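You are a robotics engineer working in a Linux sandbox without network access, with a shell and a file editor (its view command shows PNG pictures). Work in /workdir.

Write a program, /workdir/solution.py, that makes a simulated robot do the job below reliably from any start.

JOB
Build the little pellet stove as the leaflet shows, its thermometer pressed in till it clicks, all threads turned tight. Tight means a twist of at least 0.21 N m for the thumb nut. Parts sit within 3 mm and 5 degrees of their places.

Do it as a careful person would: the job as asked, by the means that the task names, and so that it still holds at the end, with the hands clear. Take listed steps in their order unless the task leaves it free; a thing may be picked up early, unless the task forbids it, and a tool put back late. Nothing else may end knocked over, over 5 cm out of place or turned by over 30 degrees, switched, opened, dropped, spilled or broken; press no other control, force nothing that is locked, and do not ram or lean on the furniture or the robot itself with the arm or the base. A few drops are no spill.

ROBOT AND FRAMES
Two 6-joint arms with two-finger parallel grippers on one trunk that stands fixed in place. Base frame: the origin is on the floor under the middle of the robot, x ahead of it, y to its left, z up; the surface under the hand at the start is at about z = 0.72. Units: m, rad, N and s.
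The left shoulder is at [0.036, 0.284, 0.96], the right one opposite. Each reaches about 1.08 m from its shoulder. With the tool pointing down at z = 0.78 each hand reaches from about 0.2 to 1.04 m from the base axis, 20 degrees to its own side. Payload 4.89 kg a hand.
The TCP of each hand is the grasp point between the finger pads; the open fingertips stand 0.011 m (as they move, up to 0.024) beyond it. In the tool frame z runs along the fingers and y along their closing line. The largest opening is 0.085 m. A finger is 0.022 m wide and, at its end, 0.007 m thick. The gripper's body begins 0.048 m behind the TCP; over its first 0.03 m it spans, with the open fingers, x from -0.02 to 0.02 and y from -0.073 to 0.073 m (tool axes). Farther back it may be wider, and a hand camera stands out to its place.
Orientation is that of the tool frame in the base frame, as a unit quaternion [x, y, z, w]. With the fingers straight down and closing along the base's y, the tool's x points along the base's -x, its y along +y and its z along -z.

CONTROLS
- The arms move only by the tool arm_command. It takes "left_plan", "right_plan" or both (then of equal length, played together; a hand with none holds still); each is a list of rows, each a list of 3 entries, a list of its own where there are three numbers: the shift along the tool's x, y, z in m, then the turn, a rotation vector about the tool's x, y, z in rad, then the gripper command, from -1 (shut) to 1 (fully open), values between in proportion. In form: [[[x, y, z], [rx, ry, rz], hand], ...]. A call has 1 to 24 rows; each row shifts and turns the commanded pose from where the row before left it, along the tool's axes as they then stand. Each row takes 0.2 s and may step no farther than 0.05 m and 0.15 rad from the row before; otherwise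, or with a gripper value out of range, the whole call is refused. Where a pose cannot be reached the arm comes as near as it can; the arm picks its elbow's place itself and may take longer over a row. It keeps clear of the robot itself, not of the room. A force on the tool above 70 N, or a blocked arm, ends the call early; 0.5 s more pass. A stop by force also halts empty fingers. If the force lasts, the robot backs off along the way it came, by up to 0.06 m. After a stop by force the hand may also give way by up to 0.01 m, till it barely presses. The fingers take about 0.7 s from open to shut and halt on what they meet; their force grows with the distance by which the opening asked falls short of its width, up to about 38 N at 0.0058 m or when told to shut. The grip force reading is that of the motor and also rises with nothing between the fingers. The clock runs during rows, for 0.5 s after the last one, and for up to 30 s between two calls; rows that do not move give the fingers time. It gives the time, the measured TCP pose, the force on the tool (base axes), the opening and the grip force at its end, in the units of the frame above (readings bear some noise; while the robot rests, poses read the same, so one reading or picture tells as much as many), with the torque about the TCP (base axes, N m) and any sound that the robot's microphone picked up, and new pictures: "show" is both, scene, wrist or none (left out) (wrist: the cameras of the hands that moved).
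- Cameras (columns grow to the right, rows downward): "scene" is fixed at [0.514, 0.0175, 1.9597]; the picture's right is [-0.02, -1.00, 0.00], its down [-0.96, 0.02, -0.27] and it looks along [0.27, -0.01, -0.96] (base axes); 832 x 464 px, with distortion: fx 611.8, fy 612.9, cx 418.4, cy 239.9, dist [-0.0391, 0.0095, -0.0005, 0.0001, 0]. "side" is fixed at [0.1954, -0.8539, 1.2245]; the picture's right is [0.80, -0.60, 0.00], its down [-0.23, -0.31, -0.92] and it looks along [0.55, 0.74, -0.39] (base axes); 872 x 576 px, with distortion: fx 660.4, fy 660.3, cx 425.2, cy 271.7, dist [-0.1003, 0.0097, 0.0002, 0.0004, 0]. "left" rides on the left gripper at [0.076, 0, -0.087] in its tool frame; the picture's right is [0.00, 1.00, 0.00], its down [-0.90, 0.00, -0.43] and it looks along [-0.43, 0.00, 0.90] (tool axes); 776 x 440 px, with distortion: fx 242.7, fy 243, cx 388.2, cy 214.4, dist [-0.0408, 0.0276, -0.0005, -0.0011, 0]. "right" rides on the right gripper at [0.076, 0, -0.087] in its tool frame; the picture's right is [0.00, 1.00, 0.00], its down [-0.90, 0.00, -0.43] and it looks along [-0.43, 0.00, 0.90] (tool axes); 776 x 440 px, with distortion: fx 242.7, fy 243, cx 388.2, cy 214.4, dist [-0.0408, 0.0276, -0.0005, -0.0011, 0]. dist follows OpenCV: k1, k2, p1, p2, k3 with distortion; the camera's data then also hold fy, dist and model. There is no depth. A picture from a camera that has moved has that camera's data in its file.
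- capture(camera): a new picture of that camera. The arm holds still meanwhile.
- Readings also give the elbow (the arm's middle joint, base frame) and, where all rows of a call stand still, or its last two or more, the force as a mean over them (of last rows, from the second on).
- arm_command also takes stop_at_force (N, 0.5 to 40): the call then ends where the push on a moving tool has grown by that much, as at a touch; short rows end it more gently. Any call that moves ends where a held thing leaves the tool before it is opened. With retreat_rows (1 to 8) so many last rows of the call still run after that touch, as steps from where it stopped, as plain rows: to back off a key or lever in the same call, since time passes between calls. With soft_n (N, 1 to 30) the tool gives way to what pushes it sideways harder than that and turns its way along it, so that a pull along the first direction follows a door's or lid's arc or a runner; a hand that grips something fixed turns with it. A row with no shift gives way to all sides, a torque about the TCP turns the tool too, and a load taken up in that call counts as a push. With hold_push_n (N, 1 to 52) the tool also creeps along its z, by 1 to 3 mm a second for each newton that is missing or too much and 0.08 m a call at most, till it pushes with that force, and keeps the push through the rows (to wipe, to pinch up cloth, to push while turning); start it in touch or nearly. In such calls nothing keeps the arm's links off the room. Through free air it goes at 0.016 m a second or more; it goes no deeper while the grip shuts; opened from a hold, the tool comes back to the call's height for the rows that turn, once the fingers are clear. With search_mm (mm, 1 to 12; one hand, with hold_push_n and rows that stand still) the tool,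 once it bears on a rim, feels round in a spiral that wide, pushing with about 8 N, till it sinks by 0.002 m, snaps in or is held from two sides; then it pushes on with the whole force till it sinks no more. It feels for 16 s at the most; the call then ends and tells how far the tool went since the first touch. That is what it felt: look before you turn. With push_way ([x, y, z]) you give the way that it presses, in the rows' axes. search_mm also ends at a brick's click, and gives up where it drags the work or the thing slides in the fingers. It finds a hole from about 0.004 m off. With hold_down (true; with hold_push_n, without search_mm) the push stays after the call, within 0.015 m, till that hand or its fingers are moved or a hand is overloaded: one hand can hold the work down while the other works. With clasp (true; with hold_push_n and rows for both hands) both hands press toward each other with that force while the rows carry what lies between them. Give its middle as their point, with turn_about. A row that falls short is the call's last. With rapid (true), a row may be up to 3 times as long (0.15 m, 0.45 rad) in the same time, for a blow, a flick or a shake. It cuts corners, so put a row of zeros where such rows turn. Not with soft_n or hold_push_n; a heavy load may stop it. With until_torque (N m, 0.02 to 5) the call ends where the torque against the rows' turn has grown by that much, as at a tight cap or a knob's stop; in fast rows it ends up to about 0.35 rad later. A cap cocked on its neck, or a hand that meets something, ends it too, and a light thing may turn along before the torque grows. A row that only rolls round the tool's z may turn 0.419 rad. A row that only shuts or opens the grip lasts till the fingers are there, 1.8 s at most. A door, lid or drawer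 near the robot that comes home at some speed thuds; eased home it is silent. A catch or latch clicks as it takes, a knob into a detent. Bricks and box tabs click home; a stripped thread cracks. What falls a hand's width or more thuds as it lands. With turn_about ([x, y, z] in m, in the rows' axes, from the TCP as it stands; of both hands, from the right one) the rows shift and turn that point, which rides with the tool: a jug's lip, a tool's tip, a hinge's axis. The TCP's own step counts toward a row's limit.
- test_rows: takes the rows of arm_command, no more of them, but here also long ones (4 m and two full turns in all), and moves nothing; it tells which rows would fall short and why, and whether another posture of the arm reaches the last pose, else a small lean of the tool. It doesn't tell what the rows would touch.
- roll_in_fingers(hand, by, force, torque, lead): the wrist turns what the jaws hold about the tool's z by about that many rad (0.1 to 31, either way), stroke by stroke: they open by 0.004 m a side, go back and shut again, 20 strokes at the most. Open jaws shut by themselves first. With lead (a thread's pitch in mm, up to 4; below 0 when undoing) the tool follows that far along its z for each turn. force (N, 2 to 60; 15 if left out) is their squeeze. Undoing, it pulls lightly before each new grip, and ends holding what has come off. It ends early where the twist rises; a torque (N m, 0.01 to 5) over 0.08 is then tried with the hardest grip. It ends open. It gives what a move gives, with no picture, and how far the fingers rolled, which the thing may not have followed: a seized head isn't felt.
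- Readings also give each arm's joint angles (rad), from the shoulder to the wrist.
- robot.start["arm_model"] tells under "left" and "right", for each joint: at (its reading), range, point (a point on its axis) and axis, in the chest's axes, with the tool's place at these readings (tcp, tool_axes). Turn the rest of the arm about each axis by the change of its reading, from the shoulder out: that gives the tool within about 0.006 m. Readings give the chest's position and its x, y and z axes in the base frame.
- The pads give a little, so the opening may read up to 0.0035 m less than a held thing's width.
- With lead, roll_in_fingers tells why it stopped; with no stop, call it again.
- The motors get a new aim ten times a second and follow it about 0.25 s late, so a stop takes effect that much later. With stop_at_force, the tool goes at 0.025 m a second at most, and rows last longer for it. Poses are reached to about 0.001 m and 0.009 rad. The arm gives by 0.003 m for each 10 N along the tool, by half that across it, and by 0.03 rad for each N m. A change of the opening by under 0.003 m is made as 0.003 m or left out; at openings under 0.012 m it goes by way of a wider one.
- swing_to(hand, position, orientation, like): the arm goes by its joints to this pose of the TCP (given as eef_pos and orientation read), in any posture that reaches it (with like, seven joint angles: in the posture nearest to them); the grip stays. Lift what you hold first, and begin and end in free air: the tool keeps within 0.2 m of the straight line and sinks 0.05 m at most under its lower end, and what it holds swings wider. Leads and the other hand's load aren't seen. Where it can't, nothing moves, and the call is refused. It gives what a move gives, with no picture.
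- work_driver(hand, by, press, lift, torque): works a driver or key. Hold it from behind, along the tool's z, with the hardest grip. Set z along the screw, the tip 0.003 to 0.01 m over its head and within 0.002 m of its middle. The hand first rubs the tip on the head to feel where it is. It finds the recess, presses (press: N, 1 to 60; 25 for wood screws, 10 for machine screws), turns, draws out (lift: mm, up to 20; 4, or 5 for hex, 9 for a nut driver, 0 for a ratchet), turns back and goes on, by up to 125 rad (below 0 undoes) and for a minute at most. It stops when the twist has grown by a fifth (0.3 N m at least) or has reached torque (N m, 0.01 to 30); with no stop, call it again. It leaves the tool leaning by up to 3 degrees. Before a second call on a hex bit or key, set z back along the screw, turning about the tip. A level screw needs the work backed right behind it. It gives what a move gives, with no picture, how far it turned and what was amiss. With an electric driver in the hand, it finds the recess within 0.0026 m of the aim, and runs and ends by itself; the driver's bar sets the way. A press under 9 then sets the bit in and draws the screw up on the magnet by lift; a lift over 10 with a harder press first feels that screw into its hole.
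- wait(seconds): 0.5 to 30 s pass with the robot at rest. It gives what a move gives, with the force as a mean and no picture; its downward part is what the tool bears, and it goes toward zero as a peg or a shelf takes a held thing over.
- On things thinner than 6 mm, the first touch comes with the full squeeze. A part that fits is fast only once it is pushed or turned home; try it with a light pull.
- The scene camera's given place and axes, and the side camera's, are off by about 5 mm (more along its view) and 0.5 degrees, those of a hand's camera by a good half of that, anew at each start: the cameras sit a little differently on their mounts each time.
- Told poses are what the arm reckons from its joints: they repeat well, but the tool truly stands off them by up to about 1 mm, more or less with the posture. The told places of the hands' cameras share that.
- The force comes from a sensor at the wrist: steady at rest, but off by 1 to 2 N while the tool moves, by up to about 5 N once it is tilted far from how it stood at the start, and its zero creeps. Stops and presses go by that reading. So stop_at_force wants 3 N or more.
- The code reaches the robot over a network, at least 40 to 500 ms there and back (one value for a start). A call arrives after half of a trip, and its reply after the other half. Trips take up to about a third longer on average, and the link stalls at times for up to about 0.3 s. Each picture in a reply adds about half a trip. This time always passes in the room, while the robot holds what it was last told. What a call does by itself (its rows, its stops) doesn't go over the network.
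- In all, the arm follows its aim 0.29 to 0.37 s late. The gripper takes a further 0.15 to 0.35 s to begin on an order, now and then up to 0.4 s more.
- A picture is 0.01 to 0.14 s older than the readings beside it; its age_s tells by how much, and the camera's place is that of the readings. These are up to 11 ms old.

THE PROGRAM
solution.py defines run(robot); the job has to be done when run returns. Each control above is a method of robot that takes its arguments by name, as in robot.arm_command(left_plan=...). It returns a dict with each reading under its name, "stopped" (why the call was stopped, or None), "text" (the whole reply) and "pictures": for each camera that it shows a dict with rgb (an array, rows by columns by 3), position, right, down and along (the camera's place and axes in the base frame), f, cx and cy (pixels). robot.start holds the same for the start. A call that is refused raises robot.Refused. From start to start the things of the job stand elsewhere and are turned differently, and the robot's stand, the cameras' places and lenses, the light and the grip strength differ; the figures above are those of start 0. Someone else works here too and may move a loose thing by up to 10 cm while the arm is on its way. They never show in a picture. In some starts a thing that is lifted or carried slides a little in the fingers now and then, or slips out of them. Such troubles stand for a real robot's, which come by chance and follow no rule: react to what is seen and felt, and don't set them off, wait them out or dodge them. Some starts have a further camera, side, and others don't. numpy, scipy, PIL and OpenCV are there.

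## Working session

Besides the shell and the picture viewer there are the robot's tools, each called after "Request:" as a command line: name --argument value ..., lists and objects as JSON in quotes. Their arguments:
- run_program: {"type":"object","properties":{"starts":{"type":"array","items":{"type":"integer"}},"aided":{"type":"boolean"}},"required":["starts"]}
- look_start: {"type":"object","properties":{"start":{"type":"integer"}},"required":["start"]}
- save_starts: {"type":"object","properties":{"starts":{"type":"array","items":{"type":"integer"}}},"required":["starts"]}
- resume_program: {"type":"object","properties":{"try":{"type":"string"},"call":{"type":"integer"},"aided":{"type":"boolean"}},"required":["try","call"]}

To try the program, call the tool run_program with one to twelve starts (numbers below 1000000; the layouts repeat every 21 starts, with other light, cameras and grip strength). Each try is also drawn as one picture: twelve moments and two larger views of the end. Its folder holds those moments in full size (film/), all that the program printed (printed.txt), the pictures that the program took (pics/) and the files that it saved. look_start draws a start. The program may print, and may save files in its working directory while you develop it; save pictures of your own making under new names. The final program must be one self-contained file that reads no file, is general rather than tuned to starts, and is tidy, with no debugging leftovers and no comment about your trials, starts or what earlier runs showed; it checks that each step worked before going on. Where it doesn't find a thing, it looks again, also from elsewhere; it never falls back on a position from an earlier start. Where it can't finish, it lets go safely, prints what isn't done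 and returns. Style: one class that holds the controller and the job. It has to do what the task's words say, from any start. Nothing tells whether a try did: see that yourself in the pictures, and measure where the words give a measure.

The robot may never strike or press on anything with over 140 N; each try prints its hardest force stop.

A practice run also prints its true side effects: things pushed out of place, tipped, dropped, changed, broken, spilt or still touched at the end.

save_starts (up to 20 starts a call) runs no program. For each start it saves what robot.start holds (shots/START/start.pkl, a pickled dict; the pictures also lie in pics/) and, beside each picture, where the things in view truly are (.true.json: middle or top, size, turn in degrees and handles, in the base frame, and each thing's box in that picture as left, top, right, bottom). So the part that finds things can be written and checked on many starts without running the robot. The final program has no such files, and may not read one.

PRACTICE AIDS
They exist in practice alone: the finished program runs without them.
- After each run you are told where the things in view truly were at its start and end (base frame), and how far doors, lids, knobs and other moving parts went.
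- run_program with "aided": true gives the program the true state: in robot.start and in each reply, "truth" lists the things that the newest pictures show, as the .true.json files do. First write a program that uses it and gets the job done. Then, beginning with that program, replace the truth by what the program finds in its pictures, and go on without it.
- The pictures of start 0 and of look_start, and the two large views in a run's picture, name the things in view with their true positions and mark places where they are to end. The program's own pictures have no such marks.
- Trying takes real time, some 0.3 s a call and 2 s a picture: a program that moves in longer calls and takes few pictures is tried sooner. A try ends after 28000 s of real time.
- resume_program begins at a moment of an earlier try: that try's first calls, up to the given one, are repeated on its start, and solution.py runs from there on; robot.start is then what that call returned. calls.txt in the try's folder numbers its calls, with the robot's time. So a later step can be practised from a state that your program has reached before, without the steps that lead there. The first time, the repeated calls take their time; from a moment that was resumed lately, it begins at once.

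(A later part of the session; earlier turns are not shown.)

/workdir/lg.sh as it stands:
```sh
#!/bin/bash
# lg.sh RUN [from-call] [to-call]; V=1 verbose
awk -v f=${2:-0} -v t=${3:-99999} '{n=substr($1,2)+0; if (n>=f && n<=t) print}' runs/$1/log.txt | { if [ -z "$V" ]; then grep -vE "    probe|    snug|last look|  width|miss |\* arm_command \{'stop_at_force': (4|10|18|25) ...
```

```bash
cd /workdir && V=1 ./lg.sh 033_start213 415 500 | grep -v "probe" | cut -c1-150; echo; V=1 ./lg.sh 033_start215 470 535 | cut -c1-150
```

```text
[415]   last look 0.93 (0.1 0.1 -0.3 | 0.00)
[416]   width 0.0272 (-0.0 0.4 -0.3 | 0.02 0.26 -0.04)
[420]   hold 0.21 (0.1 -0.0 0.1 | 0.00) 0.71 (1.1 0.5 2.0 | -0.00 0.12 -0.00) F [-0.1  0.2 -0.7]
[420]   parent hood 0.59 (-0.3 -1.0 0.0 | 0.01)
[422]   hold 0.74 (-0.1 0.3 -0.0 | 0.00) 0.80 (-0.7 0.4 0.8 | -0.00 -0.16 0.00) F [-0.5  0.  -0.1]
[422]   parent hood 0.61 (-0.3 0.1 0.0 | 0.02)
[423]     miss (-0.5 -0.1 0.5 | -0.30 0.05 0.30)
[424]    * arm_command {'stop_at_force': 4} stopped in row 9 (right hand): force
[424]   lowered F [-0.3 -0.3 -0.1] M [ 0.01 -0.07  0.02] [ 0.22  -0.271 10.479]
[425]    * arm_command {'hold_push_n': 10, 'push_way': [-0.00594889116110442, -0.0007923850991582074, 0.9999819912477464], 'search_mm': 3} stopped in 
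[425]   searched F [-0.6  2.2  0.3] [ 0.424 -1.135  7.992]
[426]   hold 0.81 (-0.0 0.3 0.1 | 0.00) 0.84 (-0.5 0.4 0.8 | -0.00 -0.56 0.00) F [ 0.3  1.7 -0.2]
[426]   before release [ 0.382 -0.853  7.932] 0.7
[427]    * roll_in_fingers {'hand': 'right', 'by': 31, 'force': 15, 'torque': 0.3, 'lead': 1.25} None ['fingers rolled: 18.326', 'strokes: 7']
[427]   rolled 18.326 [ 1.542 -1.789  5.119]
[428]    * roll_in_fingers {'hand': 'right', 'by': 31, 'force': 15, 'torque': 0.3, 'lead': 1.25} None ['fingers rolled: 15.708', 'strokes: 6']
[428]   rolled 15.708 [ 2.824 -2.014  2.542]
[429]    * roll_in_fingers {'hand': 'right', 'by': 31, 'force': 15, 'torque': 0.3, 'lead': 1.25} the twist at the wrist rose to the torque asked for [
[429]   rolled 3.578 [ 1.38  -0.327  1.607]
[434]   parent hood 0.65 (-0.2 -0.6 0.0 | 0.02)
[434]   seat nut 0.86 0.86 [ 0.498 -0.11  -0.044] 0.3 err [-0.5  0.4  0.5] yaw 46.0
[434] == checkpoint step 8 nut t 1348.2 real 1943
[434] take thermometer left lean 0 skew 0 width 0.034 open 0.064
[437]   find thermometer 0.75 of [0.75] (644.2 192.2 720.0 | 23.88) err [0.3 0.2 0.6] yaw -66.0
[437] take thermometer left lean 0 skew 0 width 0.034 open 0.064
[439]   find thermometer 0.76 of [0.76] (644.2 192.4 720.0 | 23.88) err [0.2 0.5 0.6] yaw -66.0
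[442]   last look 0.42 (-0.1 0.1 0.1 | 0.00)
[443]   width 0.0336 (-0.1 -0.1 0.7 | 0.25 0.45 -0.05)
[446]   hold 0.68 (-0.1 -0.0 -0.2 | -0.00) 0.60 (1.1 0.2 -2.0 | -0.00 -1.58 0.00) F [-0.2  1.   0.2]
[446]   parent hood 0.7 (1.0 0.7 0.0 | 0.03)
[448]   hold 0.64 (0.0 0.1 -0.0 | 0.00 -0.01 -0.00) 0.59 (0.8 0.2 -1.3 | -0.00 -1.62 -0.00) F [0.8 1.1 0.5]
[448]   parent hood 0.69 (0.2 0.2 0.0 | 0.03)
[449]     miss (0.1 -0.4 -0.0 | -0.03 -0.12 0.03)
[450]    * arm_command {'stop_at_force': 4} stopped in row 14 (left hand): force
[450]   lowered F [0.6 0.9 0.1] M [-0.15  0.02 -0.01] [ 0.514 -0.261 14.597]
[451]   lowered F [ 1.5  1.8 10. ] M [-0.1   0.07  0.  ] [ 1.093 -0.056  7.897]
[452]   hold 0.61 (-0.0 0.1 -0.1 | 0.00 -0.01 -0.00) 0.58 (1.1 0.2 -1.3 | -0.00 -1.31 -0.00) F [ 1.5  1.7 10.1]
[452]   before release [ 1.152 -0.01   7.977] 0.2
[457]    * arm_command {'stop_at_force': 4} stopped in row 17 (left hand): force
[458]   pressed 15 5.3 [-1.6  0.1 15.8] []
[459]   pressed 25 -1.1 [-2.7  0.3 24.4] ['heard: snap']
[463]   parent hood 0.81 (-0.2 -0.2 0.0 | -0.06)
[463]   seat thermometer 0.6 0.76 [ 0.778 -0.195  3.966] 1.6 err [-0.6  0.2  5.1] yaw -83.0
[463] SETBACK the thermometer does not sit right
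[463] == checkpoint setback t 1416.1 real 2042
[464] take thermometer right lean 2 skew 0 width 0.034 open 0.064
[467]   find thermometer 0.59 of [0.59] (819.9 -14.9 838.5 | -0.63 -1.47 7.89) err [-1.6 -0.7  5.1] yaw -83.0
[467] take thermometer right lean 2 skew 0 width 0.034 open 0.064
[469]   find thermometer 0.58 of [0.58] (819.5 -14.5 838.5 | -0.63 -1.47 7.89) err [-2.  -0.3  5.1] yaw -83.0
[472]   last look 0.75 (-1.2 -0.5 0.1 | 0.00)
[473]   width 0.0336 (0.1 -1.2 -1.4 | 0.33 0.07 0.52)
[476]   hold 0.35 (0.1 0.1 0.1 | -0.00) 0.58 (0.8 0.5 1.3 | 0.00 0.36 -0.00) F [-0.9  0.  -0.2]
[476]   parent hood 0.77 (-0.8 -0.2 0.0 | -0.04)
[478]   hold 0.71 (-0.1 0.4 -0.1 | 0.00) 0.80 (0.8 0.6 -1.3 | -0.00 0.13 0.00) F [-0.7  0.4  0.1]
[478]   parent hood 0.68 (-0.2 0.2 0.0 | -0.01)
[479]     miss (-0.3 0.2 0.3 | -0.01 0.25 0.16)
[480]    * arm_command {'stop_at_force': 4} stopped in row 10 (right hand): force
[480]   lowered F [-0.5  0.2 -0.2] M [-0.11 -0.16  0.02] [-0.603 -0.638 19.533]
[481]    * arm_command {'hold_push_n': 18, 'push_way': [0.0039462691047356625, 0.000660379718338118, 0.9999919953973535], 'search_mm': 3} stopped in r
[481]   searched F [-0.6 -0.5  1.1] [-0.353 -0.758 10.733]
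[482]   hold 0.78 (-0.1 -0.1 -0.0 | -0.00 0.01 -0.00) 0.80 (-0.1 -0.0 -0.1 | -0.00 1.73 -0.00) F [-1.  -0.4  0.4]
[482]   before release [-0.214 -0.768 10.755] 0.6
[487]    * arm_command {'stop_at_force': 4} stopped in row 17 (right hand): force
[488]   pressed 15 3.5 [-6.1 -1.8 12.7] []
[489]   pressed 25 -1.2 [-8.7 -3.2 25.1] ['heard: snap']
[495]   parent hood 0.8 (0.0 -0.1 0.0 | 0.02)
[495]   seat thermometer 0.66 0.76 [2.131 0.256 1.495] 1.8 err [-1.3  0.2  1.6] yaw -86.0
[495] == checkpoint step 9 thermometer t 1486.5 real 2152
[497]   find base 0.57 of [0.57] (848.8 31.9 720.0 | -0.12) 
[497] take front right lean 11 skew 0 width 0.049 open 0.079
[499]   find front 0.72 of [0.72] (1009.3 -291.7 725.5 | -0.67 -6.20 -12.37) err [-0.5  0.1 -0.6] tilt 6 yaw -102.0

[472]   find hopper 0.53 of [0.53] (568.1 564.0 720.0 | -0.15) err [1.1 0.  0.6] yaw 89.0
[475]   last look 0.6 (0.4 0.2 -0.5 | -0.00)
[476]   width 0.0551 (1.2 -0.0 -0.8 | -0.04 0.49 -0.11)
[480]   hold 0.60 (0.4 0.0 0.3 | 0.00 -0.02 -0.00) 0.76 (-1.3 0.1 2.0 | 0.01 -1.45 -0.00) F [ 0.8 -0.1 -2. ]
[480]   parent hood 0.71 (-0.8 0.2 0.0 | 0.07)
[482]   hold 0.76 (-0.0 0.0 -0.1 | 0.00 -0.02 -0.00) 0.76 (0.0 0.0 -0.1 | 0.00 -0.09 -0.00) F [ 0.8  0.1 -1.8]
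[482]   parent hood 0.6 (-0.0 -0.2 0.0 | 0.01)
[484]     miss (-0.0 -0.2 -0.2 | -0.33 0.14 0.05)
[485]    * arm_command {'stop_at_force': 4} stopped in row 10 (left hand): force
[485]   lowered F [ 0.7 -0.4 -1. ] M [ 0.03  0.1  -0.02] [0.047 0.025 9.465]
[486]   searched F [1.6 0.  6.1] [4.424 0.23  5.692]
[487]    * arm_command {'stop_at_force': 10} stopped in row 8 (left hand): force
[487]   lowered F [ 1.3 -0.5 -0.2] M [ 0.02  0.04 -0.02] [6.01  0.188 4.397]
[488]   hold 0.14 (0.0 0.0 0.0 | -0.00) 0.20 (3.7 -0.1 -0.3 | 0.00 -1.23 0.00) F [ 1.5 -0.5 -0.6]
[488]   before release [6.014 0.074 4.405] 3.9
[491]   hold 0.14 (0.1 -0.0 0.0 | 0.00) 0.29 (0.7 0.1 3.5 | 0.00 -1.33 -0.00) F [ 0.7  0.1 -1.9]
[491]   parent hood 0.55 (-0.0 0.1 0.0 | 0.03)
[494]     miss (0.2 1.1 -0.3 | -0.08 0.16 0.14)
[495]    * arm_command {'stop_at_force': 4} stopped in row 13 (left hand): force
[495]   lowered F [ 1.5 -0.4 -0.8] M [0.01 0.14 0.  ] [1.04  0.532 5.278]
[496]    * arm_command {'stop_at_force': 10} stopped in row 8 (left hand): force
[496]   lowered F [ 1.3 -0.3 -0.8] M [-0.05  0.07  0.  ] [1.23  0.649 4.978]
[497]   hold 0.16 (0.0 0.0 0.0 | -0.00) 0.21 (1.4 0.0 1.2 | 0.00 -1.24 -0.00) F [ 1.1 -0.5 -1.1]
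[497]   before release [1.23  0.649 4.978] 0.2
[500]   hold 0.17 (0.0 -0.1 -0.0 | 0.00) 0.25 (0.8 0.0 1.7 | 0.00 -0.45 -0.00) F [ 1.1  0.  -2.3]
[500]   parent hood 0.61 (-0.0 0.1 0.0 | 0.04)
[502]     miss (-0.2 -0.6 0.4 | -0.08 0.16 0.10)
[503]    * arm_command {'stop_at_force': 4} stopped in row 14 (left hand): force
[503]   lowered F [ 1.1  0.3 -1.1] M [-0.09  0.07 -0.02] [ 0.022 -0.412  5.178]
[504]    * arm_command {'stop_at_force': 10} stopped in row 7 (left hand): force
[504]   lowered F [ 1.1 -0.1 -0.8] M [-0.07  0.11 -0.02] [ 0.105 -0.545  4.872]
[505]   hold 0.20 (0.0 -0.0 0.0 | 0.00) 0.18 (1.8 -0.0 1.1 | 0.00 -0.06 0.00) F [ 1.   0.1 -1.4]
[505]   before release [ 0.105 -0.545  4.872] 0.4
[506] SETBACK the hopper does not go into its place
[506] == checkpoint setback t 1579.5 real 2235
[509]   hold 0.21 (0.1 -0.0 0.0 | 0.00) 0.12 (5.8 -0.0 -2.2 | 0.00 1.05 0.00) F [ 0.8  0.2 -1.3]
[511]    * arm_command {'stop_at_force': 4} stopped in row 8 (left hand): force
[514]   find hopper 0.55 of [0.55] (977.2 285.2 720.0 | -19.95) err [1.2 0.2 0.6] yaw 67.0
[514] take hopper left lean 8 skew 0 width 0.056 open 0.085
[516]   find hopper 0.62 of [0.62] (977.7 285.0 720.0 | -19.95) err [1.7 0.  0.6] yaw 67.0
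[519]   last look 0.74 (0.1 0.5 -0.6 | -0.00)
[520]   width 0.0547 (0.2 -0.1 0.5 | -0.11 -0.34 0.05)
[523]   hold 0.67 (-0.0 -0.0 0.2 | 0.00 -0.01 -0.00) 0.76 (-1.3 0.1 1.6 | 0.00 -0.76 -0.00) F [ 1.1 -0.2 -1.8]
[523]   parent hood 0.73 (0.0 -0.1 0.0 | 0.00)
[525]   hold 0.77 (0.1 0.1 0.1 | 0.01 0.01 -0.00) 0.77 (0.2 0.1 -0.0 | 0.01 0.01 -0.00) F [ 1.2  0.1 -2. ]
[525]   parent hood 0.6 (-0.1 -0.1 0.0 | -0.02)
[528]     miss (0.6 0.2 -0.3 | 0.18 -0.18 0.00)
[529]    * arm_command {'stop_at_force': 4} stopped in row 10 (left hand): force
[529]   lowered F [ 1.2 -0.4 -0.5] M [ 0.03  0.13 -0.01] [-0.293 -0.711 10.028]
[530]    * arm_command {'hold_push_n': 10, 'push_way': [0.12185021056948807, -0.0013804555503316145, 0.9925475406884271], 'search_mm': 3} stopped in r
[530]   searched F [0.6 0.5 0.1] [ 2.97   0.03  -1.702]
[531]   hold 0.74 (-0.0 0.0 -0.1 | 0.00 0.01 -0.00) 0.79 (0.2 0.1 -0.4 | 0.00 0.26 -0.00) F [ 0.9  0.2 -0.8]
[531]   before release [ 3.164  0.082 -1.579] 1.4
```

```bash
cd /workdir && a=$(grep "checkpoint step 3 " runs/033_start219/log.txt | cut -d[ -f2 | cut -d] -f1); b=$(grep "checkpoint step 4 " runs/033_start219/log.txt | cut -d[ -f2 | cut -d] -f1);  ./lg.sh 033_start219 $a $b | grep -v "slide\|glance\|inspect " | cut -c1-150
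```

```text
[196]   parent base 0.59 (-0.5 0.0 0.0 | -0.01)
[196]   seat brick 0.98 0.95 [ 0.744 -0.682 -0.305] 2.3 err [ 2.3  0.  -0.3] yaw -98.0
[196] == checkpoint step 3 brick t 477.7 real 736
[196] take guard right lean 3 skew 0 width 0.003 open 0.033
[200]   find guard 0.79 of [0.79] (923.9 -300.7 726.0 | 0.48 -3.02 18.26) err [ 1.6 -0.2 -0. ] tilt 3 yaw -72.0
[200]   both 0.79 (924.8 -300.8 726.0 | 0.59 -3.68 18.28) err [ 2.2 -0.3 -0.1] tilt 3 yaw -72.0
[205]    * arm_command {} stopped in row 9 (right hand): the held thing left the tool
[205] SETBACK the guard slipped out of the fingers
[205] == checkpoint setback t 500.4 real 762
[206] search guard
[214]   inspected guard 0.68 (929.2 -287.5 725.6 | 0.49 -3.42 17.92) tilt 3 err [ 2.7 11.  -0.4] tilt 7 yaw -72.0
[214] take guard right lean 3 skew 0 width 0.003 open 0.013
[218]   find guard 0.71 of [0.71] (928.8 -287.7 725.6 | 0.49 -3.43 17.74) err [ 2.3 10.8 -0.4] tilt 7 yaw -72.0
[218]   both 0.67 (928.2 -284.7 725.6 | 0.55 -3.80 17.78) err [ 1.5 13.8 -0.4] tilt 7 yaw -72.0
[226]   hold 0.32 (0.0 0.1 -0.0 | 0.01) 0.31 (3.2 -0.7 0.7 | -0.01 -0.51 0.00) F [-0.1 -0.5 -1.8]
[226]   parent base 0.49 (-0.0 0.1 0.0 | -0.02)
[228]   hold 0.38 (-0.0 -0.1 -0.0 | 0.01 0.00 -0.02) 0.21 (2.5 -0.6 0.8 | -0.01 -1.54 -0.02) F [ 0.1 -0.2 -0.9]
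[228]   parent base 0.49 (-0.1 0.1 0.0 | -0.04)
[280]     sunk [-0.674 -3.962 10.858] [-0.2  0.5  1.2] [ 0.204 -0.063 -0.035]
[281]     levelled [-0.581 -3.09   4.277] [-1.2 -1.2  4.2] [ 0.131  0.129 -0.057]
[282]   lowered F [-1.  -0.5  1.2] M [ 0.25 -0.06  0.  ] [-0.838 -3.5    2.332]
[283]   lowered F [-0.1 -0.3  1.5] M [ 0.03 -0.01  0.01] [-0.788 -3.495  2.175]
[284]   hold 0.40 (-0.0 -0.3 -0.0 | 0.01 0.00 -0.02) 0.48 (-1.2 -0.4 -0.3 | 0.00 0.46 -0.01) F [-0.9 -0.9  1.7]
[284]   before release [-0.705 -3.453  2.531] 0.5
[289]   parent base 0.55 (0.0 -0.3 0.0 | -0.01)
[289]   seat guard 0.62 0.91 [0.432 0.067 6.12 ] 4.5 err [  0.6 -13.5  -1. ] tilt 5 yaw 82.0
[289] SETBACK the guard does not sit right
[289] == checkpoint setback t 678.1 real 1019
[290] take guard right lean 4 skew 0 width 0.003 open 0.033
[294]   find guard 0.56 of [0.56] (867.4 28.2 756.1 | 0.36 -6.71 171.73) err [  1.3 -10.8  -1. ] tilt 5 yaw 82.0
[294]   both 0.72 (866.4 25.5 756.1 | 0.33 -6.71 171.67) err [  0.4 -13.5  -1. ] tilt 5 yaw 82.0
[301]   hold 0.27 (-0.0 0.0 -0.0 | -0.00) 0.31 (2.8 -0.2 1.0 | -0.00 -0.67 -0.01) F [-0.2 -0.4 -1.2]
[301]   parent base 0.47 (0.2 0.2 0.0 | 0.02)
[303]   hold 0.59 (-0.0 -0.6 0.0 | -0.01 0.00 0.02) 0.59 (1.2 -0.6 0.4 | -0.01 1.04 0.01) F [-0.4 -0.3 -1.4]
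[303]   parent base 0.48 (-0.2 0.1 0.0 | -0.00)
[343]     sunk [-0.626 -4.543  9.209] [-0.2 -0.2  0.2] [ 0.001  0.01  -0.009]
[344]     levelled [-0.456 -2.794  3.849] [-0.2 -1.4  3.6] [ 0.208 -0.033  0.   ]
[345]   lowered F [ 0.2 -1.   0.4] M [-0.09  0.06  0.01] [-0.417 -3.16   2.704]
[346]   lowered F [0.1 0.8 1. ] M [-0.17  0.    0.03] [-0.527 -3.218  2.703]
[347]   hold 0.73 (-0.0 -0.6 0.0 | -0.00) 0.74 (-2.5 -0.6 -0.1 | 0.00 0.40 -0.00) F [-0.9 -0.8  0.8]
[347]   before release [ 0.26  -3.589  3.109] 0.7
[350]   hold 0.82 (-0.0 0.1 0.0 | -0.01 -0.00 0.03) 0.84 (1.8 0.1 1.1 | -0.01 0.70 0.03) F [-0.1 -0.3 -2.1]
[350]   parent base 0.45 (0.0 -0.1 0.0 | 0.02)
[381]     sunk [-0.261 -3.825  8.966] [ 0.1  0.3 -0.1] [ 0.007  0.005 -0.007]
[382]     levelled [ 0.071 -2.9    2.724] [-0.5 -0.1  2.9] [0.198 0.065 0.034]
[383]   lowered F [-0.3  0.1  1. ] M [ 0.03 -0.04  0.03] [ 0.206 -2.97   2.623]
[384]   lowered F [-0.5 -0.2  1.2] M [ 0.   -0.01  0.02] [ 0.259 -3.009  2.38 ]
[385]   hold 0.65 (0.0 0.1 0.0 | -0.01 -0.00 0.02) 0.63 (-2.7 0.2 -0.6 | -0.01 1.02 0.04) F [-0.4 -0.1  0. ]
[385]   before release [ 0.198 -3.035  2.364] 0.7
[390]   parent base 0.57 (-0.2 -0.2 0.0 | -0.05)
[390]   seat guard 0.67 0.85 [ 0.06  -1.04   6.488] 4.5 err [ -0.  -13.6  -0.6] tilt 5 yaw 82.0
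[390] SETBACK the guard does not sit right
[390] == checkpoint setback t 862.6 real 1295
[391] take guard right lean 5 skew 0 width 0.003 open 0.033
[395]   find guard 0.79 of [0.79] (866.5 26.4 756.5 | 0.53 -6.78 171.61) err [  0.5 -11.6  -0.6] tilt 5 yaw 82.0
[395]   both 0.74 (866.7 26.3 756.5 | 0.24 -6.76 171.68) err [  0.6 -11.7  -0.6] tilt 5 yaw 82.0
[398]   backing out None
[399] take guard right lean 4 skew 0 width 0.003 open 0.033
[403]   find guard 0.59 of [0.59] (866.0 23.7 756.5 | 0.20 -6.76 171.85) err [ -0.  -14.3  -0.6] tilt 5 yaw 82.0
[403]   both 0.71 (866.8 25.6 756.5 | 0.04 -6.74 171.72) err [  0.6 -12.5  -0.6] tilt 5 yaw 82.0
[410]   hold 0.45 (-0.0 -0.5 -0.0 | -0.01) 0.61 (3.0 -0.7 1.4 | -0.01 -0.60 -0.01) F [ 0.  -0.6 -1.5]
[410]   parent base 0.51 (0.2 0.2 0.0 | -0.01)
[412]   hold 0.76 (0.1 -0.3 0.0 | -0.01 -0.00 0.03) 0.77 (-0.1 -0.3 0.8 | -0.01 0.00 0.03) F [ 0.3 -0.7 -1. ]
[412]   parent base 0.48 (0.0 0.1 0.0 | 0.04)
[441]     sunk [-0.228 -4.297  9.699] [-0.4  0.8  0. ] [ 0.022  0.006 -0.037]
[442]    * arm_command {'stop_at_force': 5} stopped in row 9 (right hand): force
[442]     levelled [-0.126 -2.792  3.775] [-0.1 -0.2  1.9] [ 0.075 -0.021 -0.013]
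[443]   lowered F [-0.1  0.   1.2] M [ 0.07 -0.06  0.02] [ 0.135 -3.441  1.475]
[444]   hold 0.71 (0.0 0.1 0.0 | 0.03) 0.70 (-1.2 0.2 -0.3 | -0.00 0.52 0.03) F [-0.6 -0.8  1.5]
[444]   before release [ 0.037 -3.625  1.76 ] 0.6
[449]   parent base 0.55 (-0.2 -0.4 0.0 | -0.01)
[449]   seat guard 0.62 0.88 [ 0.423 -2.591  5.65 ] 4.6 err [  0.1 -17.3  -1.4] tilt 5 yaw 82.0
[449] SETBACK the guard does not sit right
[449] == checkpoint setback t 977.7 real 1447
[450] take guard right lean 5 skew 0 width 0.003 open 0.033
[454]   find guard 0.66 of [0.66] (865.2 19.1 755.6 | 0.12 -6.95 171.72) err [ -0.9 -21.   -1.4] tilt 5 yaw 82.0
[454]   both 0.7 (866.4 22.2 755.6 | -0.14 -6.93 171.85) err [  0.2 -17.9  -1.4] tilt 5 yaw 82.0
[457]   backing out None
[458] take guard left lean 5 skew 0 width 0.003 open 0.033
[463]   find guard 0.52 of [0.52] (864.8 22.9 755.6 | -0.30 -6.94 172.29) err [ -1.4 -17.2  -1.4] tilt 5 yaw 82.0
[463]   find guard 0.56 of [0.56 0.51 0.49] (866.8 39.5 755.6 | -0.00 -6.96 172.27) err [ 0.6 -0.6 -1.4] tilt 5 yaw 82.0
[463]   find guard 0.52 of [0.52 0.5  0.12 0.05] (864.8 22.9 755.6 | -0.30 -6.94 172.29) err [ -1.4 -17.2  -1.4] tilt 5 yaw 82.0
[463]   both 0.61 (865.1 22.0 755.6 | 0.14 -6.96 172.09) err [ -1.  -18.1  -1.4] tilt 5 yaw 82.0
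[466]   backing out None
[467] take guard left lean 5 skew 0 width 0.003 open 0.033
[471]   find guard 0.43 of [0.43] (864.8 24.0 755.6 | 0.09 -6.96 172.21) err [ -1.3 -16.1  -1.4] tilt 5 yaw 82.0
[471]   find guard 0.60 of [0.6  0.43 0.28] (867.7 39.7 755.6 | 0.18 -6.95 171.62) err [ 1.6 -0.4 -1.4] tilt 5 yaw 82.0
[471]   find guard 0.46 of [0.43 0.46 0.27 0.3 ] (868.9 52.5 755.6 | 0.11 -6.95 171.81) err [ 2.8 12.4 -1.4] tilt 5 yaw 82.0
[471]   both 0.64 (867.9 40.0 755.6 | 0.43 -6.98 172.00) err [ 1.8 -0.1 -1.4] tilt 5 yaw 82.0
[471] take guard left lean 5 skew 0 width 0.003 open 0.033
[475]   find guard 0.53 of [0.53] (866.7 39.1 755.6 | 0.33 -6.98 172.27) err [ 0.7 -1.  -1.4] tilt 5 yaw 82.0
[475]   find guard 0.65 of [0.65 0.51 0.59] (867.8 46.1 755.6 | 0.70 -6.99 172.10) err [ 1.9  5.9 -1.4] tilt 5 yaw 82.0
[475]   find guard 0.53 of [0.53 0.21 0.18 0.23] (866.7 39.1 755.6 | 0.33 -6.98 172.27) err [ 0.7 -1.  -1.4] tilt 5 yaw 82.0
[475]   both 0.64 (868.0 39.9 755.6 | 0.27 -6.97 171.96) err [ 1.9 -0.2 -1.4] tilt 5 yaw 82.0
[481]   hold 0.69 (-0.0 0.3 0.0 | -0.00) 0.70 (-1.5 0.3 0.9 | 0.00 0.89 -0.00) F [-1.  -0.1 -1. ]
[481]   parent base 0.47 (-0.7 -0.5 0.0 | 0.17)
[483]   hold 0.64 (0.0 -0.0 0.0 | -0.02) 0.63 (-0.1 -0.1 -0.1 | 0.00 1.13 -0.02) F [-0.4 -1.  -1.2]
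[483]   parent base 0.47 (-0.3 -0.2 0.0 | 0.08)
[508]     sunk [-0.635  0.484  9.582] [-0.8 -0.2  0.2] [-0.027  0.     0.052]
[509]     levelled [-0.943 -0.149  2.292] [-0.1  0.4 -0.3] [ 0.01  -0.014  0.008]
[510]   lowered F [-0.5 -0.2 -0.9] M [ 0.08 -0.06  0.  ] [-0.714 -0.37  -1.39 ]
[511]   hold 0.72 (0.0 0.2 0.0 | -0.02) 0.74 (-0.2 0.2 0.3 | -0.00 0.30 -0.01) F [-0.9  0.1  0.9]
[511]   before release [-0.483 -0.287 -1.351] 0.6
[516]   parent base 0.55 (0.0 -0.0 0.0 | 0.06)
[516]   seat guard 0.89 0.81 [ 0.589 -0.599  1.356] 1.3 err [ 1.1 -0.3  1.4] yaw 82.0
[516] == checkpoint step 4 guard t 1122.7 real 1608
[516] take grate right lean 8 skew 0 width 0.003 open 0.033
```

```bash
cd /workdir && cat tmp/t26.py tmp/off.py; cat src/c_vision.py
```

```text
exec(open('/workdir/tmp/off.py').read())
def LOG(*a): print('     ',*a)
import re
for run in sys.argv[1:]:
  for l in open(f'/workdir/runs/{run}/log.txt'):
    if '  hold ' in l:
        n=int(l[1:l.index(']')])
        try: b,v=snap(run,n)
        except Exception: continue
        if b.load and b.load.name in ('grate','guard','front','lid','cowl','hopper'):
            b.force=0; out=[]; LOG=lambda *a:out.append(' '.join(a[1:3]))
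            b.check_hold(v); print(b.load.name,n,re.findall(r' (0\.\d\d) \(',l),out[0])
import sys,glob,pickle,time; sys.path.insert(0,'/workdir')
exec(''.join(open(f).read() for f in sorted(glob.glob('/workdir/src/[a-y]*.py')))+open('/workdir/src/z_dev.py').read())
from truth import *
def LOG(*a): pass
def tpose(t):
    k=NAMES[t['name']]; sh=SHAPES[k]; P=flat(*t['centre'][:2],np.radians(t['yaw']+90),t['centre'][2])@frame(turn=Y*-np.radians(t['tilt']))
    mid=(sh.low+sh.high)/2
    if k=='cowl': mid=np.array([0,0,.0225])
    return k,P@frame(-mid)
def world(i):
    b=StoveBuilder(Record(start=pickle.load(open(f'/workdir/shots/{i}/start.pkl','rb'))))
    s=stand(i)
    if i%21==12: home=flat(.58,-.6,np.radians(-46))
    else: home=flat(*s)@frame((.1265,-.17,0))
    b.base=b.add('base',home); b.base.seated=True; b.table=b.home=home
    b.add('stand',home@frame((-.1265,.17,0)))
    T={}
    for j in (i,i+21,i+42,i+63):
        for t in truth(j):
            if t['name'] in NAMES and NAMES[t['name']]!='stand' and not any(n==t['name'] and size(np.subtract(c,t['centre']))<.012 for n,c in T): T[t['name'],tuple(t['centre'])]=t
    for t in T.values():
        k,P=tpose(t); b.add(k,P if k in PLATE_PLACES else ground_of(P))
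    if b.named('guard'): b.add('rack',ground_of(b.named('guard')[0].pose@inverse(PLATE_PLACES['guard'])))
    for hand in SIDES:
        poses = (b.rest_pose(hand, heading * SIDES[hand]) for heading in np.arange(-0.3, -1.2, -0.15))
        b.rests[hand] = next((p for p in poses if b.clearance(hand, [p], WIDEST) > 0.035), b.rests[hand])
    return b
def state(run,n):
    b=StoveBuilder(Record(start=pickle.load(open('/workdir/shots/0/start.pkl','rb'))))
    c,d=pickle.load(open(f'/workdir/runs/{run}/state_{n}.pkl','rb')); b.__dict__.update(d)
    for t in b.things: t.shape=SHAPES[t.name]; t.taken_at=t.pose
    b.done=STEPS[:len(b.done)]
    b.base.shape = model(BASE + [moved(s, st.place[:3, 3]) for st in b.done for s in SHAPES[st.name].solids], 5)
    return b
def snap(run,n):
    d=pickle.load(open(f'/workdir/runs/{run}/snaps/{n:04d}.pkl','rb'))
    b=StoveBuilder(Record(start=pickle.load(open('/workdir/shots/0/start.pkl','rb'))))
    b.hand,b.tools,b.width,b.in_hand,b.table=d['hand'],d['tools'],d['width'],d['in_hand'],d['table']; b.done=STEPS[:d['done']]
    for name,pose,known,held in d['things']:
        t=b.add(name,pose); t.known=known
        if held: b.load=t
        if name=='base': b.base=t; t.shape=model(BASE + [moved(s, st.place[:3, 3]) for st in b.done for s in SHAPES[st.name].solids], 5)
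    v=Record(**d['view']); v.image=cv2.imread(f'/workdir/runs/{run}/snaps/{n:04d}.png')[...,::-1].astype('f4')+12.5
    v.hands=[(gripper(round(min(WIDEST,b.width),3)),b.tools[h]) for h in ([b.hand] if d['camera'] in SIDES else SIDES)]
    b.mounts[d['camera']]=v.mount; DEV.truth=d['truth']
    return b,v
# ---------------------------------------------------------------- pictures

def camera_pose(view):
    """Where the camera stood: its told place with the correction found for its mount."""
    return view.told @ view.mount.fix


def project(view, points):
    """The pixels of points that are given in the camera's frame."""
    x, y = (points[:, :2] / np.maximum(points[:, 2:], 1e-3)).T
    k1, k2, p1, p2, k3 = view.dist
    r2 = np.minimum(x * x + y * y, view.widest)
    gain = 1 + r2 * (k1 + r2 * (k2 + r2 * k3))
    return np.c_[x * gain + 2 * p1 * x * y + p2 * (r2 + 2 * x * x),
                 y * gain + 2 * p2 * x * y + p1 * (r2 + 2 * y * y)] * view.focal + view.centre


def make_view(picture, mount, hands):
    """A picture with its camera's data, and the hands (model, pose) that may hide things in it."""
    u, _, vt = np.linalg.svd(np.array([picture['right'], picture['down'], picture['along']], float).T)
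    told = frame(picture['position'])
    told[:3, :3] = u @ vt
    image = cv2.GaussianBlur(np.asarray(picture['rgb'], np.float32), (0, 0), 0.7)
    focal = np.array([picture['f'], picture.get('fy', picture['f'])])
    centre = np.array([picture['cx'], picture['cy']])
    return Record(image=image + 12, told=told, mount=mount, hands=hands, focal=focal, centre=centre, grey=None,
                  dist=np.array(picture.get('dist', np.zeros(5)), float), widest=1.2 * np.sum((centre / focal) ** 2))


def sample(image, pixels):
    """The picture's values at these pixels, an array of any shape by two."""
    listed = pixels.reshape(len(pixels), -1, 2).astype(np.float32)
    values = cv2.remap(image, listed, None, cv2.INTER_LINEAR, borderMode=cv2.BORDER_REPLICATE)
    return values.reshape(*pixels.shape[:-1], -1)


def shades(view, points):
    """The logarithms of the picture's colours at these points (base frame), an array of any shape by three."""
    pixels = project(view, carry(inverse(camera_pose(view)), points.reshape(-1, 3)))
    return np.log(sample(view.image, pixels.reshape(*points.shape[:-1], 2)))


def commonest(shade):
    """The middle of the densest cluster among these shades."""
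    spots = np.c_[shade[:, [0, 2]] - shade[:, 1:2], shade.mean(1) / 5]
    near = size(spots[:, None] - spots[None]) < 0.045
    return np.median(shade[near[near.sum(1).argmax()]], 0)


def likeness(view, shade, paint, upward):
    """How much these shades look like a paint (0 to 1) on a face whose normal points so far upward."""
    paint = np.where((paint == SHEET) & (upward > 0.5), STEEL, paint)
    red, green, blue = np.moveaxis(shade - view.grey, -1, 0)
    colour = np.stack([red - green, blue - green, (red + green + blue) / 3 + 0.35 * (upward < 0.5)], -1)
    spread = COLOURS[paint, 3:] + np.multiply.outer(upward < 0.5, (0.03, 0.03, 0.12))
    return np.exp(-0.5 * np.mean(((colour - COLOURS[paint, :3]) / spread) ** 2, -1))


def in_sight(view, points, others=(), border=4):
    """Which points (base frame) lie in the picture, hidden neither by a hand nor by the other things."""
    camera = camera_pose(view)
    local = carry(inverse(camera), points)
    pixels = project(view, local)
    rows, columns = view.image.shape[:2]
    seen = (local[:, 2] > 0.03) & np.all((pixels > border) & (pixels < (columns - border, rows - border)), 1)
    for shape, pose in (*view.hands, *others):
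        if seen.any():
            eye = carry(inverse(pose), camera[:3, 3])
            rays = carry(inverse(pose), points[seen]) - eye
            seen[seen] = trace(shape, eye, unit(rays))[0] > size(rays) - 0.002
    return seen


def facing_edges(shape, pose, eye):
    """The model's edge points that show from the eye, with their tangents and the directions across them.

    Each also has the sign of the contrast expected across it (0: unknown), a weight that is low for bare steel, which
    mirrors what is round it, and tells whether the paint changes there.
    """
    eye = carry(inverse(pose), eye)
    points, tangents = outline_points(shape, eye)
    reach = size(points - eye)
    across = np.cross(unit(points - eye), tangents)
    slant = size(across)
    across = unit(across)
    (d0, n0, p0), (d1, n1, p1) = (trace(shape, eye, unit(points + across * side - eye)) for side in (-2e-4, 2e-4))
    nearer = np.minimum(d0, d1)
    bold = (p0 != p1) | np.isinf(d0 + d1)
    shows = bold | (abs(d0.clip(0, 9) - d1.clip(0, 9)) > 0.004) | (np.sum(n0 * n1, 1) < 0.9)
    keep = (nearer - reach < 0.003) & (reach - nearer < 0.0045) & (slant > 0.25) & shows
    tones = [np.where(np.isfinite(d), TONES[p] + 0.5 * (n @ pose[2, :3] - 1), 0.0)
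             for d, n, p in ((d0, n0, p0), (d1, n1, p1))]
    contrast = np.nan_to_num(tones[1] - tones[0])
    weight = np.where(((p0 == STEEL) | np.isinf(d0)) & ((p1 == STEEL) | np.isinf(d1)), 0.3, 1.0)
    return [values[keep] for values in (points, tangents, across, np.sign(contrast) * (abs(contrast) > 0.3), weight, bold)]


def facing_surface(shape, pose, eye, count=400):
    """Points spread over the side of the model that shows from the eye, with their paints and how they face up."""
    eye = carry(inverse(pose), eye)
    rays = unit(np.random.default_rng(0).uniform(shape.low, shape.high, (count, 3)) - eye)
    depths, normals, paints = trace(shape, eye, rays)
    hit = np.isfinite(depths)
    return eye + rays[hit] * depths[hit, None], paints[hit], normals[hit] @ pose[2, :3]


def visible_edges(view, shape, pose, others=()):
    """Those facing edges that lie in the view and that nothing hides."""
    *facing, _ = facing_edges(shape, pose, camera_pose(view)[:3, 3])
    seen = in_sight(view, carry(pose, facing[0]), others)
    points, tangents, across, sign, weight = (values[seen] for values in facing)
    return Record(view=view, points=points, tangents=tangents, across=across, sign=sign, weight=weight,
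                  part=seen.sum() / max(1, len(seen)))


def edge_pixels(edges, pose, camera=None):
    """Where the edge points fall in their view, and the unit normals of the edges there."""
    local = inverse(camera_pose(edges.view) if camera is None else camera) @ pose
    pixels, ahead, aside = (project(edges.view, carry(local, edges.points + 1e-4 * way))
                            for way in (0, edges.tangents, edges.across))
    normals = unit(ahead - pixels)[:, ::-1] * (1, -1)
    return pixels, normals * np.sign(np.sum(normals * (aside - pixels), 1))[:, None]


def edge_profiles(edges, pixels, normals, reach):
    """How strongly the picture shows the expected edge at each half pixel along each normal."""
    steps = np.arange(-reach - 1, reach + 1.1, 0.5)
    lines = pixels[:, None] + steps[:, None] * normals[:, None]
    along = normals[:, None, ::-1] * (1, -1)
    values = sum(sample(edges.view.image, lines + k * along) for k in (-1.5, 0, 1.5)) / 3
    level = cv2.blur(values, (21, 1), borderType=cv2.BORDER_REFLECT)
    slope = (values[:, 2:] - values[:, :-2]) / level[:, 1:-1]
    grey = slope.mean(2)
    colour = (size(slope - grey[..., None]) - 0.012).clip(0)
    grey = np.where(edges.sign[:, None] == 0, abs(grey), (grey * edges.sign[:, None]).clip(0))
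    return steps[1:-1], np.hypot(grey, colour)


def match_edges(edges, pose, reach):
    """For each edge point the pixel of the best edge near it, its normal, how clear it is (0 to 1) and the profile."""
    pixels, normals = edge_pixels(edges, pose)
    steps, strength = edge_profiles(edges, pixels, normals, reach)
    before, middle, after = strength[:, :-2], strength[:, 1:-1], strength[:, 2:]
    clear = np.where((middle >= before) & (middle > after), middle ** 2 / (middle ** 2 + FAINT ** 2), 0)
    best = np.argmax(clear * middle ** 0.25 * np.exp(-0.7 * (steps[1:-1] / reach) ** 2), 1)
    before, middle, after, clear = (v[np.arange(len(best)), best] for v in (before, middle, after, clear))
    offset = steps[1:-1][best] + (0.25 * (before - after) / np.minimum(before - 2 * middle + after, -1e-9)).clip(-1, 1)
    return pixels + normals * offset[:, None], normals, clear, strength


def best_jump(strength, slopes, spread, reach):
    """The step that brings most edge points onto edges, found by breeding ever finer trial steps from the best ones."""
    widths = np.linalg.cholesky(np.linalg.inv(slopes.T @ slopes / len(slopes) * (3 / reach) ** 2 + np.diag(spread ** -2.0)))
    random = np.random.default_rng(0)
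    few = random.permutation(len(slopes))[:400]
    merit, slopes = (strength / (strength + 4 * FAINT))[few], slopes[few]
    trials = np.zeros((1, len(spread)))
    for count, scale, keep in ((2000, 1.5, 40), (1000, 0.6, 25), (700, 0.35, 12), (400, 0.2, 1)):
        changes = random.normal(size=(count, len(spread))) * random.uniform(0, scale, (count, 1)) @ widths.T
        trials = np.vstack([trials, np.resize(trials, changes.shape) + changes])
        places = np.rint(2 * (trials @ slopes.T + reach)).astype(int).clip(0, merit.shape[1] - 1)
        scores = merit[np.arange(len(few)), places].mean(1) - 0.003 * np.sum((trials / spread) ** 2, 1)
        trials = trials[np.argsort(-scores)[:keep]]
    return trials[0]


def fit(views, shape, pose, slack, others=(), reaches=(5, 2.5, 1.5), calibrate=False, pivot=None):
    """Moves the model till its edges lie on those of the pictures.

    slack is how far it may shift and turn along the axes of pivot (left out: level axes at its own origin). With
    calibrate the cameras' mounts are corrected too. Gives the pose and the share of the edge points that were found.
    """
    pivot = frame(pose[:3, 3], Z * yaw_of(pose)) if pivot is None else pivot
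    mounts = list({id(v.mount): v.mount for v in views}.values()) if calibrate else []
    spread = np.concatenate([slack] + [m.slack for m in mounts])
    free = np.flatnonzero(spread)
    start, state, share = inverse(pivot) @ pose, np.zeros(len(spread)), 0.0
    for k, mount in enumerate(mounts, 1):
        state[6 * k:6 * k + 6] = *mount.fix[:3, 3], *turn_of(mount.fix)

    def apply(values):
        for k, mount in enumerate(mounts, 1):
            mount.fix = frame(*values[6 * k:6 * k + 6].reshape(2, 3))
        return pivot @ frame(values[:3], values[3:6]) @ start

    def misses(values):
        moved = apply(values)
        return np.concatenate([np.sum((project(e.view, carry(inverse(camera_pose(e.view)) @ moved, e.points))
                                       - found) * normals, 1) for e, (found, normals, *_) in zip(all_edges, matches)])

    for reach in reaches:
        all_edges = [e for e in (visible_edges(v, shape, pose, others) for v in views) if len(e.points) > 5]
        if not all_edges:
            return pose, 0.0
        matches = [match_edges(e, pose, reach) for e in all_edges]
        weight = np.concatenate([e.weight for e in all_edges])
        clear = np.concatenate([m[2] for m in matches]) * weight / weight.mean()
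        miss = misses(state)
        slopes = np.array([(misses(state + 1e-5 * np.eye(len(state))[k]) - miss) / 1e-5 for k in free]).T
        step, trust = np.zeros(len(free)), min(1.0, 40 * len(matches) / len(miss))
        if reach > 3.5:
            step = best_jump(np.vstack([m[3] for m in matches]), slopes, spread[free], reach)
        else:
            for _ in range(6):
                weights = trust * clear / (1 + ((miss + slopes @ step) / (0.35 * reach)) ** 2) ** 2
                step = -np.linalg.solve((slopes.T * weights) @ slopes + np.diag(spread[free] ** -2.0),
                                        (slopes.T * weights) @ miss + state[free] / spread[free] ** 2)
        state[free] += step
        pose = apply(state)
        share = float(np.mean(clear * (abs(miss + slopes @ step) < 1.0)))
    return pose, share


def colour_match(views, shape, pose, others=()):
    """How well the model's paints agree with the pictures (0 to 1)."""
    likes = [[]]
    for view in views:
        points, paints, upward = facing_surface(shape, pose, camera_pose(view)[:3, 3])
        points = carry(pose, points)
        likes.append(likeness(view, shades(view, points), paints, upward)[in_sight(view, points, others)])
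    likes = np.concatenate(likes)
    return likes.sum() / max(1, len(likes))


def read_needle(view, pose):
    """The thermometer's pose, turned about its stem so that it has the needle where the picture shows it."""
    angles = np.radians(np.arange(360))
    spokes = np.insert(direction(angles).T[:, None] * np.linspace(0.004, 0.01, 7)[:, None], 2, 0.037, 2)
    shade = shades(view, carry(pose, spokes))
    redness = (0.5 * shade[..., 0] - shade[..., 1]).mean(1)
    redness = sum(np.roll(redness, k) * (7 - abs(k)) for k in range(-6, 7)) / 49
    if redness.max() - np.median(redness) < 0.04:
        return pose
    return pose @ frame(turn=Z * (angles[redness.argmax()] - NEEDLE))


def propose(view, shape, rest, angles, area, half):
    """Poses of a model that lies on the table as rest says, turned by one of the angles: the likeliest first.

    The search covers half[0] by half[1] to either side of the pose area. The picture is laid flat at the heights of
    the model's points, and each of them votes with the edge or the colour that it finds there.
    """
    radius = size(carry(rest, shape.points)[:, :2]).max()
    cell = max(0.0025, radius / 30)
    rim = int(radius / cell) + 2
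    xs, ys = (np.arange(-int(h / cell) - rim, int(h / cell) + rim + 1) * cell for h in half)
    ground = carry(area, np.stack(np.meshgrid(xs, ys, 0.0, indexing='ij'), -1)[:, :, 0])
    inner = ground[rim:-rim, rim:-rim]
    eye = camera_pose(view)[:3, 3]

    @cache
    def layer(level):
        points = ground + Z * level
        coarse = in_sight(view, points[::4, ::4].reshape(-1, 3)).reshape(points[::4, ::4].shape[:2])
        shade = shades(view, points)
        slopes = [cv2.Sobel(shade, cv2.CV_32F, dx, 1 - dx) / 8 for dx in (0, 1)]
        return shade, slopes, coarse.repeat(4, 0).repeat(4, 1)[:len(xs), :len(ys)]

    @cache
    def edge_cue(level, sector):
        _, (along_x, along_y), seen = layer(level)
        cos, sin = np.cos(sector * np.pi / 12), np.sin(sector * np.pi / 12)
        strength = (size(along_y * cos - along_x * sin) - 1.5 * size(along_x * cos + along_y * sin)).clip(0)
        return np.where(seen, strength / (strength + 0.06), 0.15).astype(np.float32)

    @cache
    def paint_cue(level, paint, upward):
        shade, _, seen = layer(level)
        return np.where(seen, likeness(view, shade, paint, upward), 0.3).astype(np.float32)

    def votes(points, cue, *keys):
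        total = np.zeros(inner.shape[:2], np.float32)
        chosen = np.linspace(0, len(points) - 1, min(60, len(points))).astype(int)
        for k in chosen:
            row, column = np.rint(points[k, :2] / cell).astype(int) + rim
            level = round(points[k, 2] / 2 / cell) * 2 * cell
            total += cue(level, *(key[k] for key in keys))[row:row + len(total), column:column + total.shape[1]]
        return total / max(1, len(chosen))

    scores = []
    for angle in angles:
        lying = frame(turn=Z * angle) @ rest
        points, tangents, *_, bold = facing_edges(shape, area @ lying, eye)
        tangents = tangents @ lying[:3, :3].T
        level = bold & (abs(tangents[:, 2]) < 0.4)
        sectors = np.rint(np.arctan2(tangents[level, 1], tangents[level, 0]) * 12 / np.pi).astype(int) % 12
        surface, paints, upward = facing_surface(shape, area @ lying, eye)
        scores.append(votes(carry(lying, points[level]), edge_cue, sectors)
                      * votes(carry(lying, surface), paint_cue, paints, upward > 0.5))
    best, turns = np.max(scores, 0), np.argmax(scores, 0)
    while best.max() > 0.1:
        row, column = np.unravel_index(best.argmax(), best.shape)
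        yield area @ frame((xs[row + rim], ys[column + rim], 0), Z * angles[turns[row, column]]) @ rest
        best[size(inner - inner[row, column]) < 0.02] = 0
```

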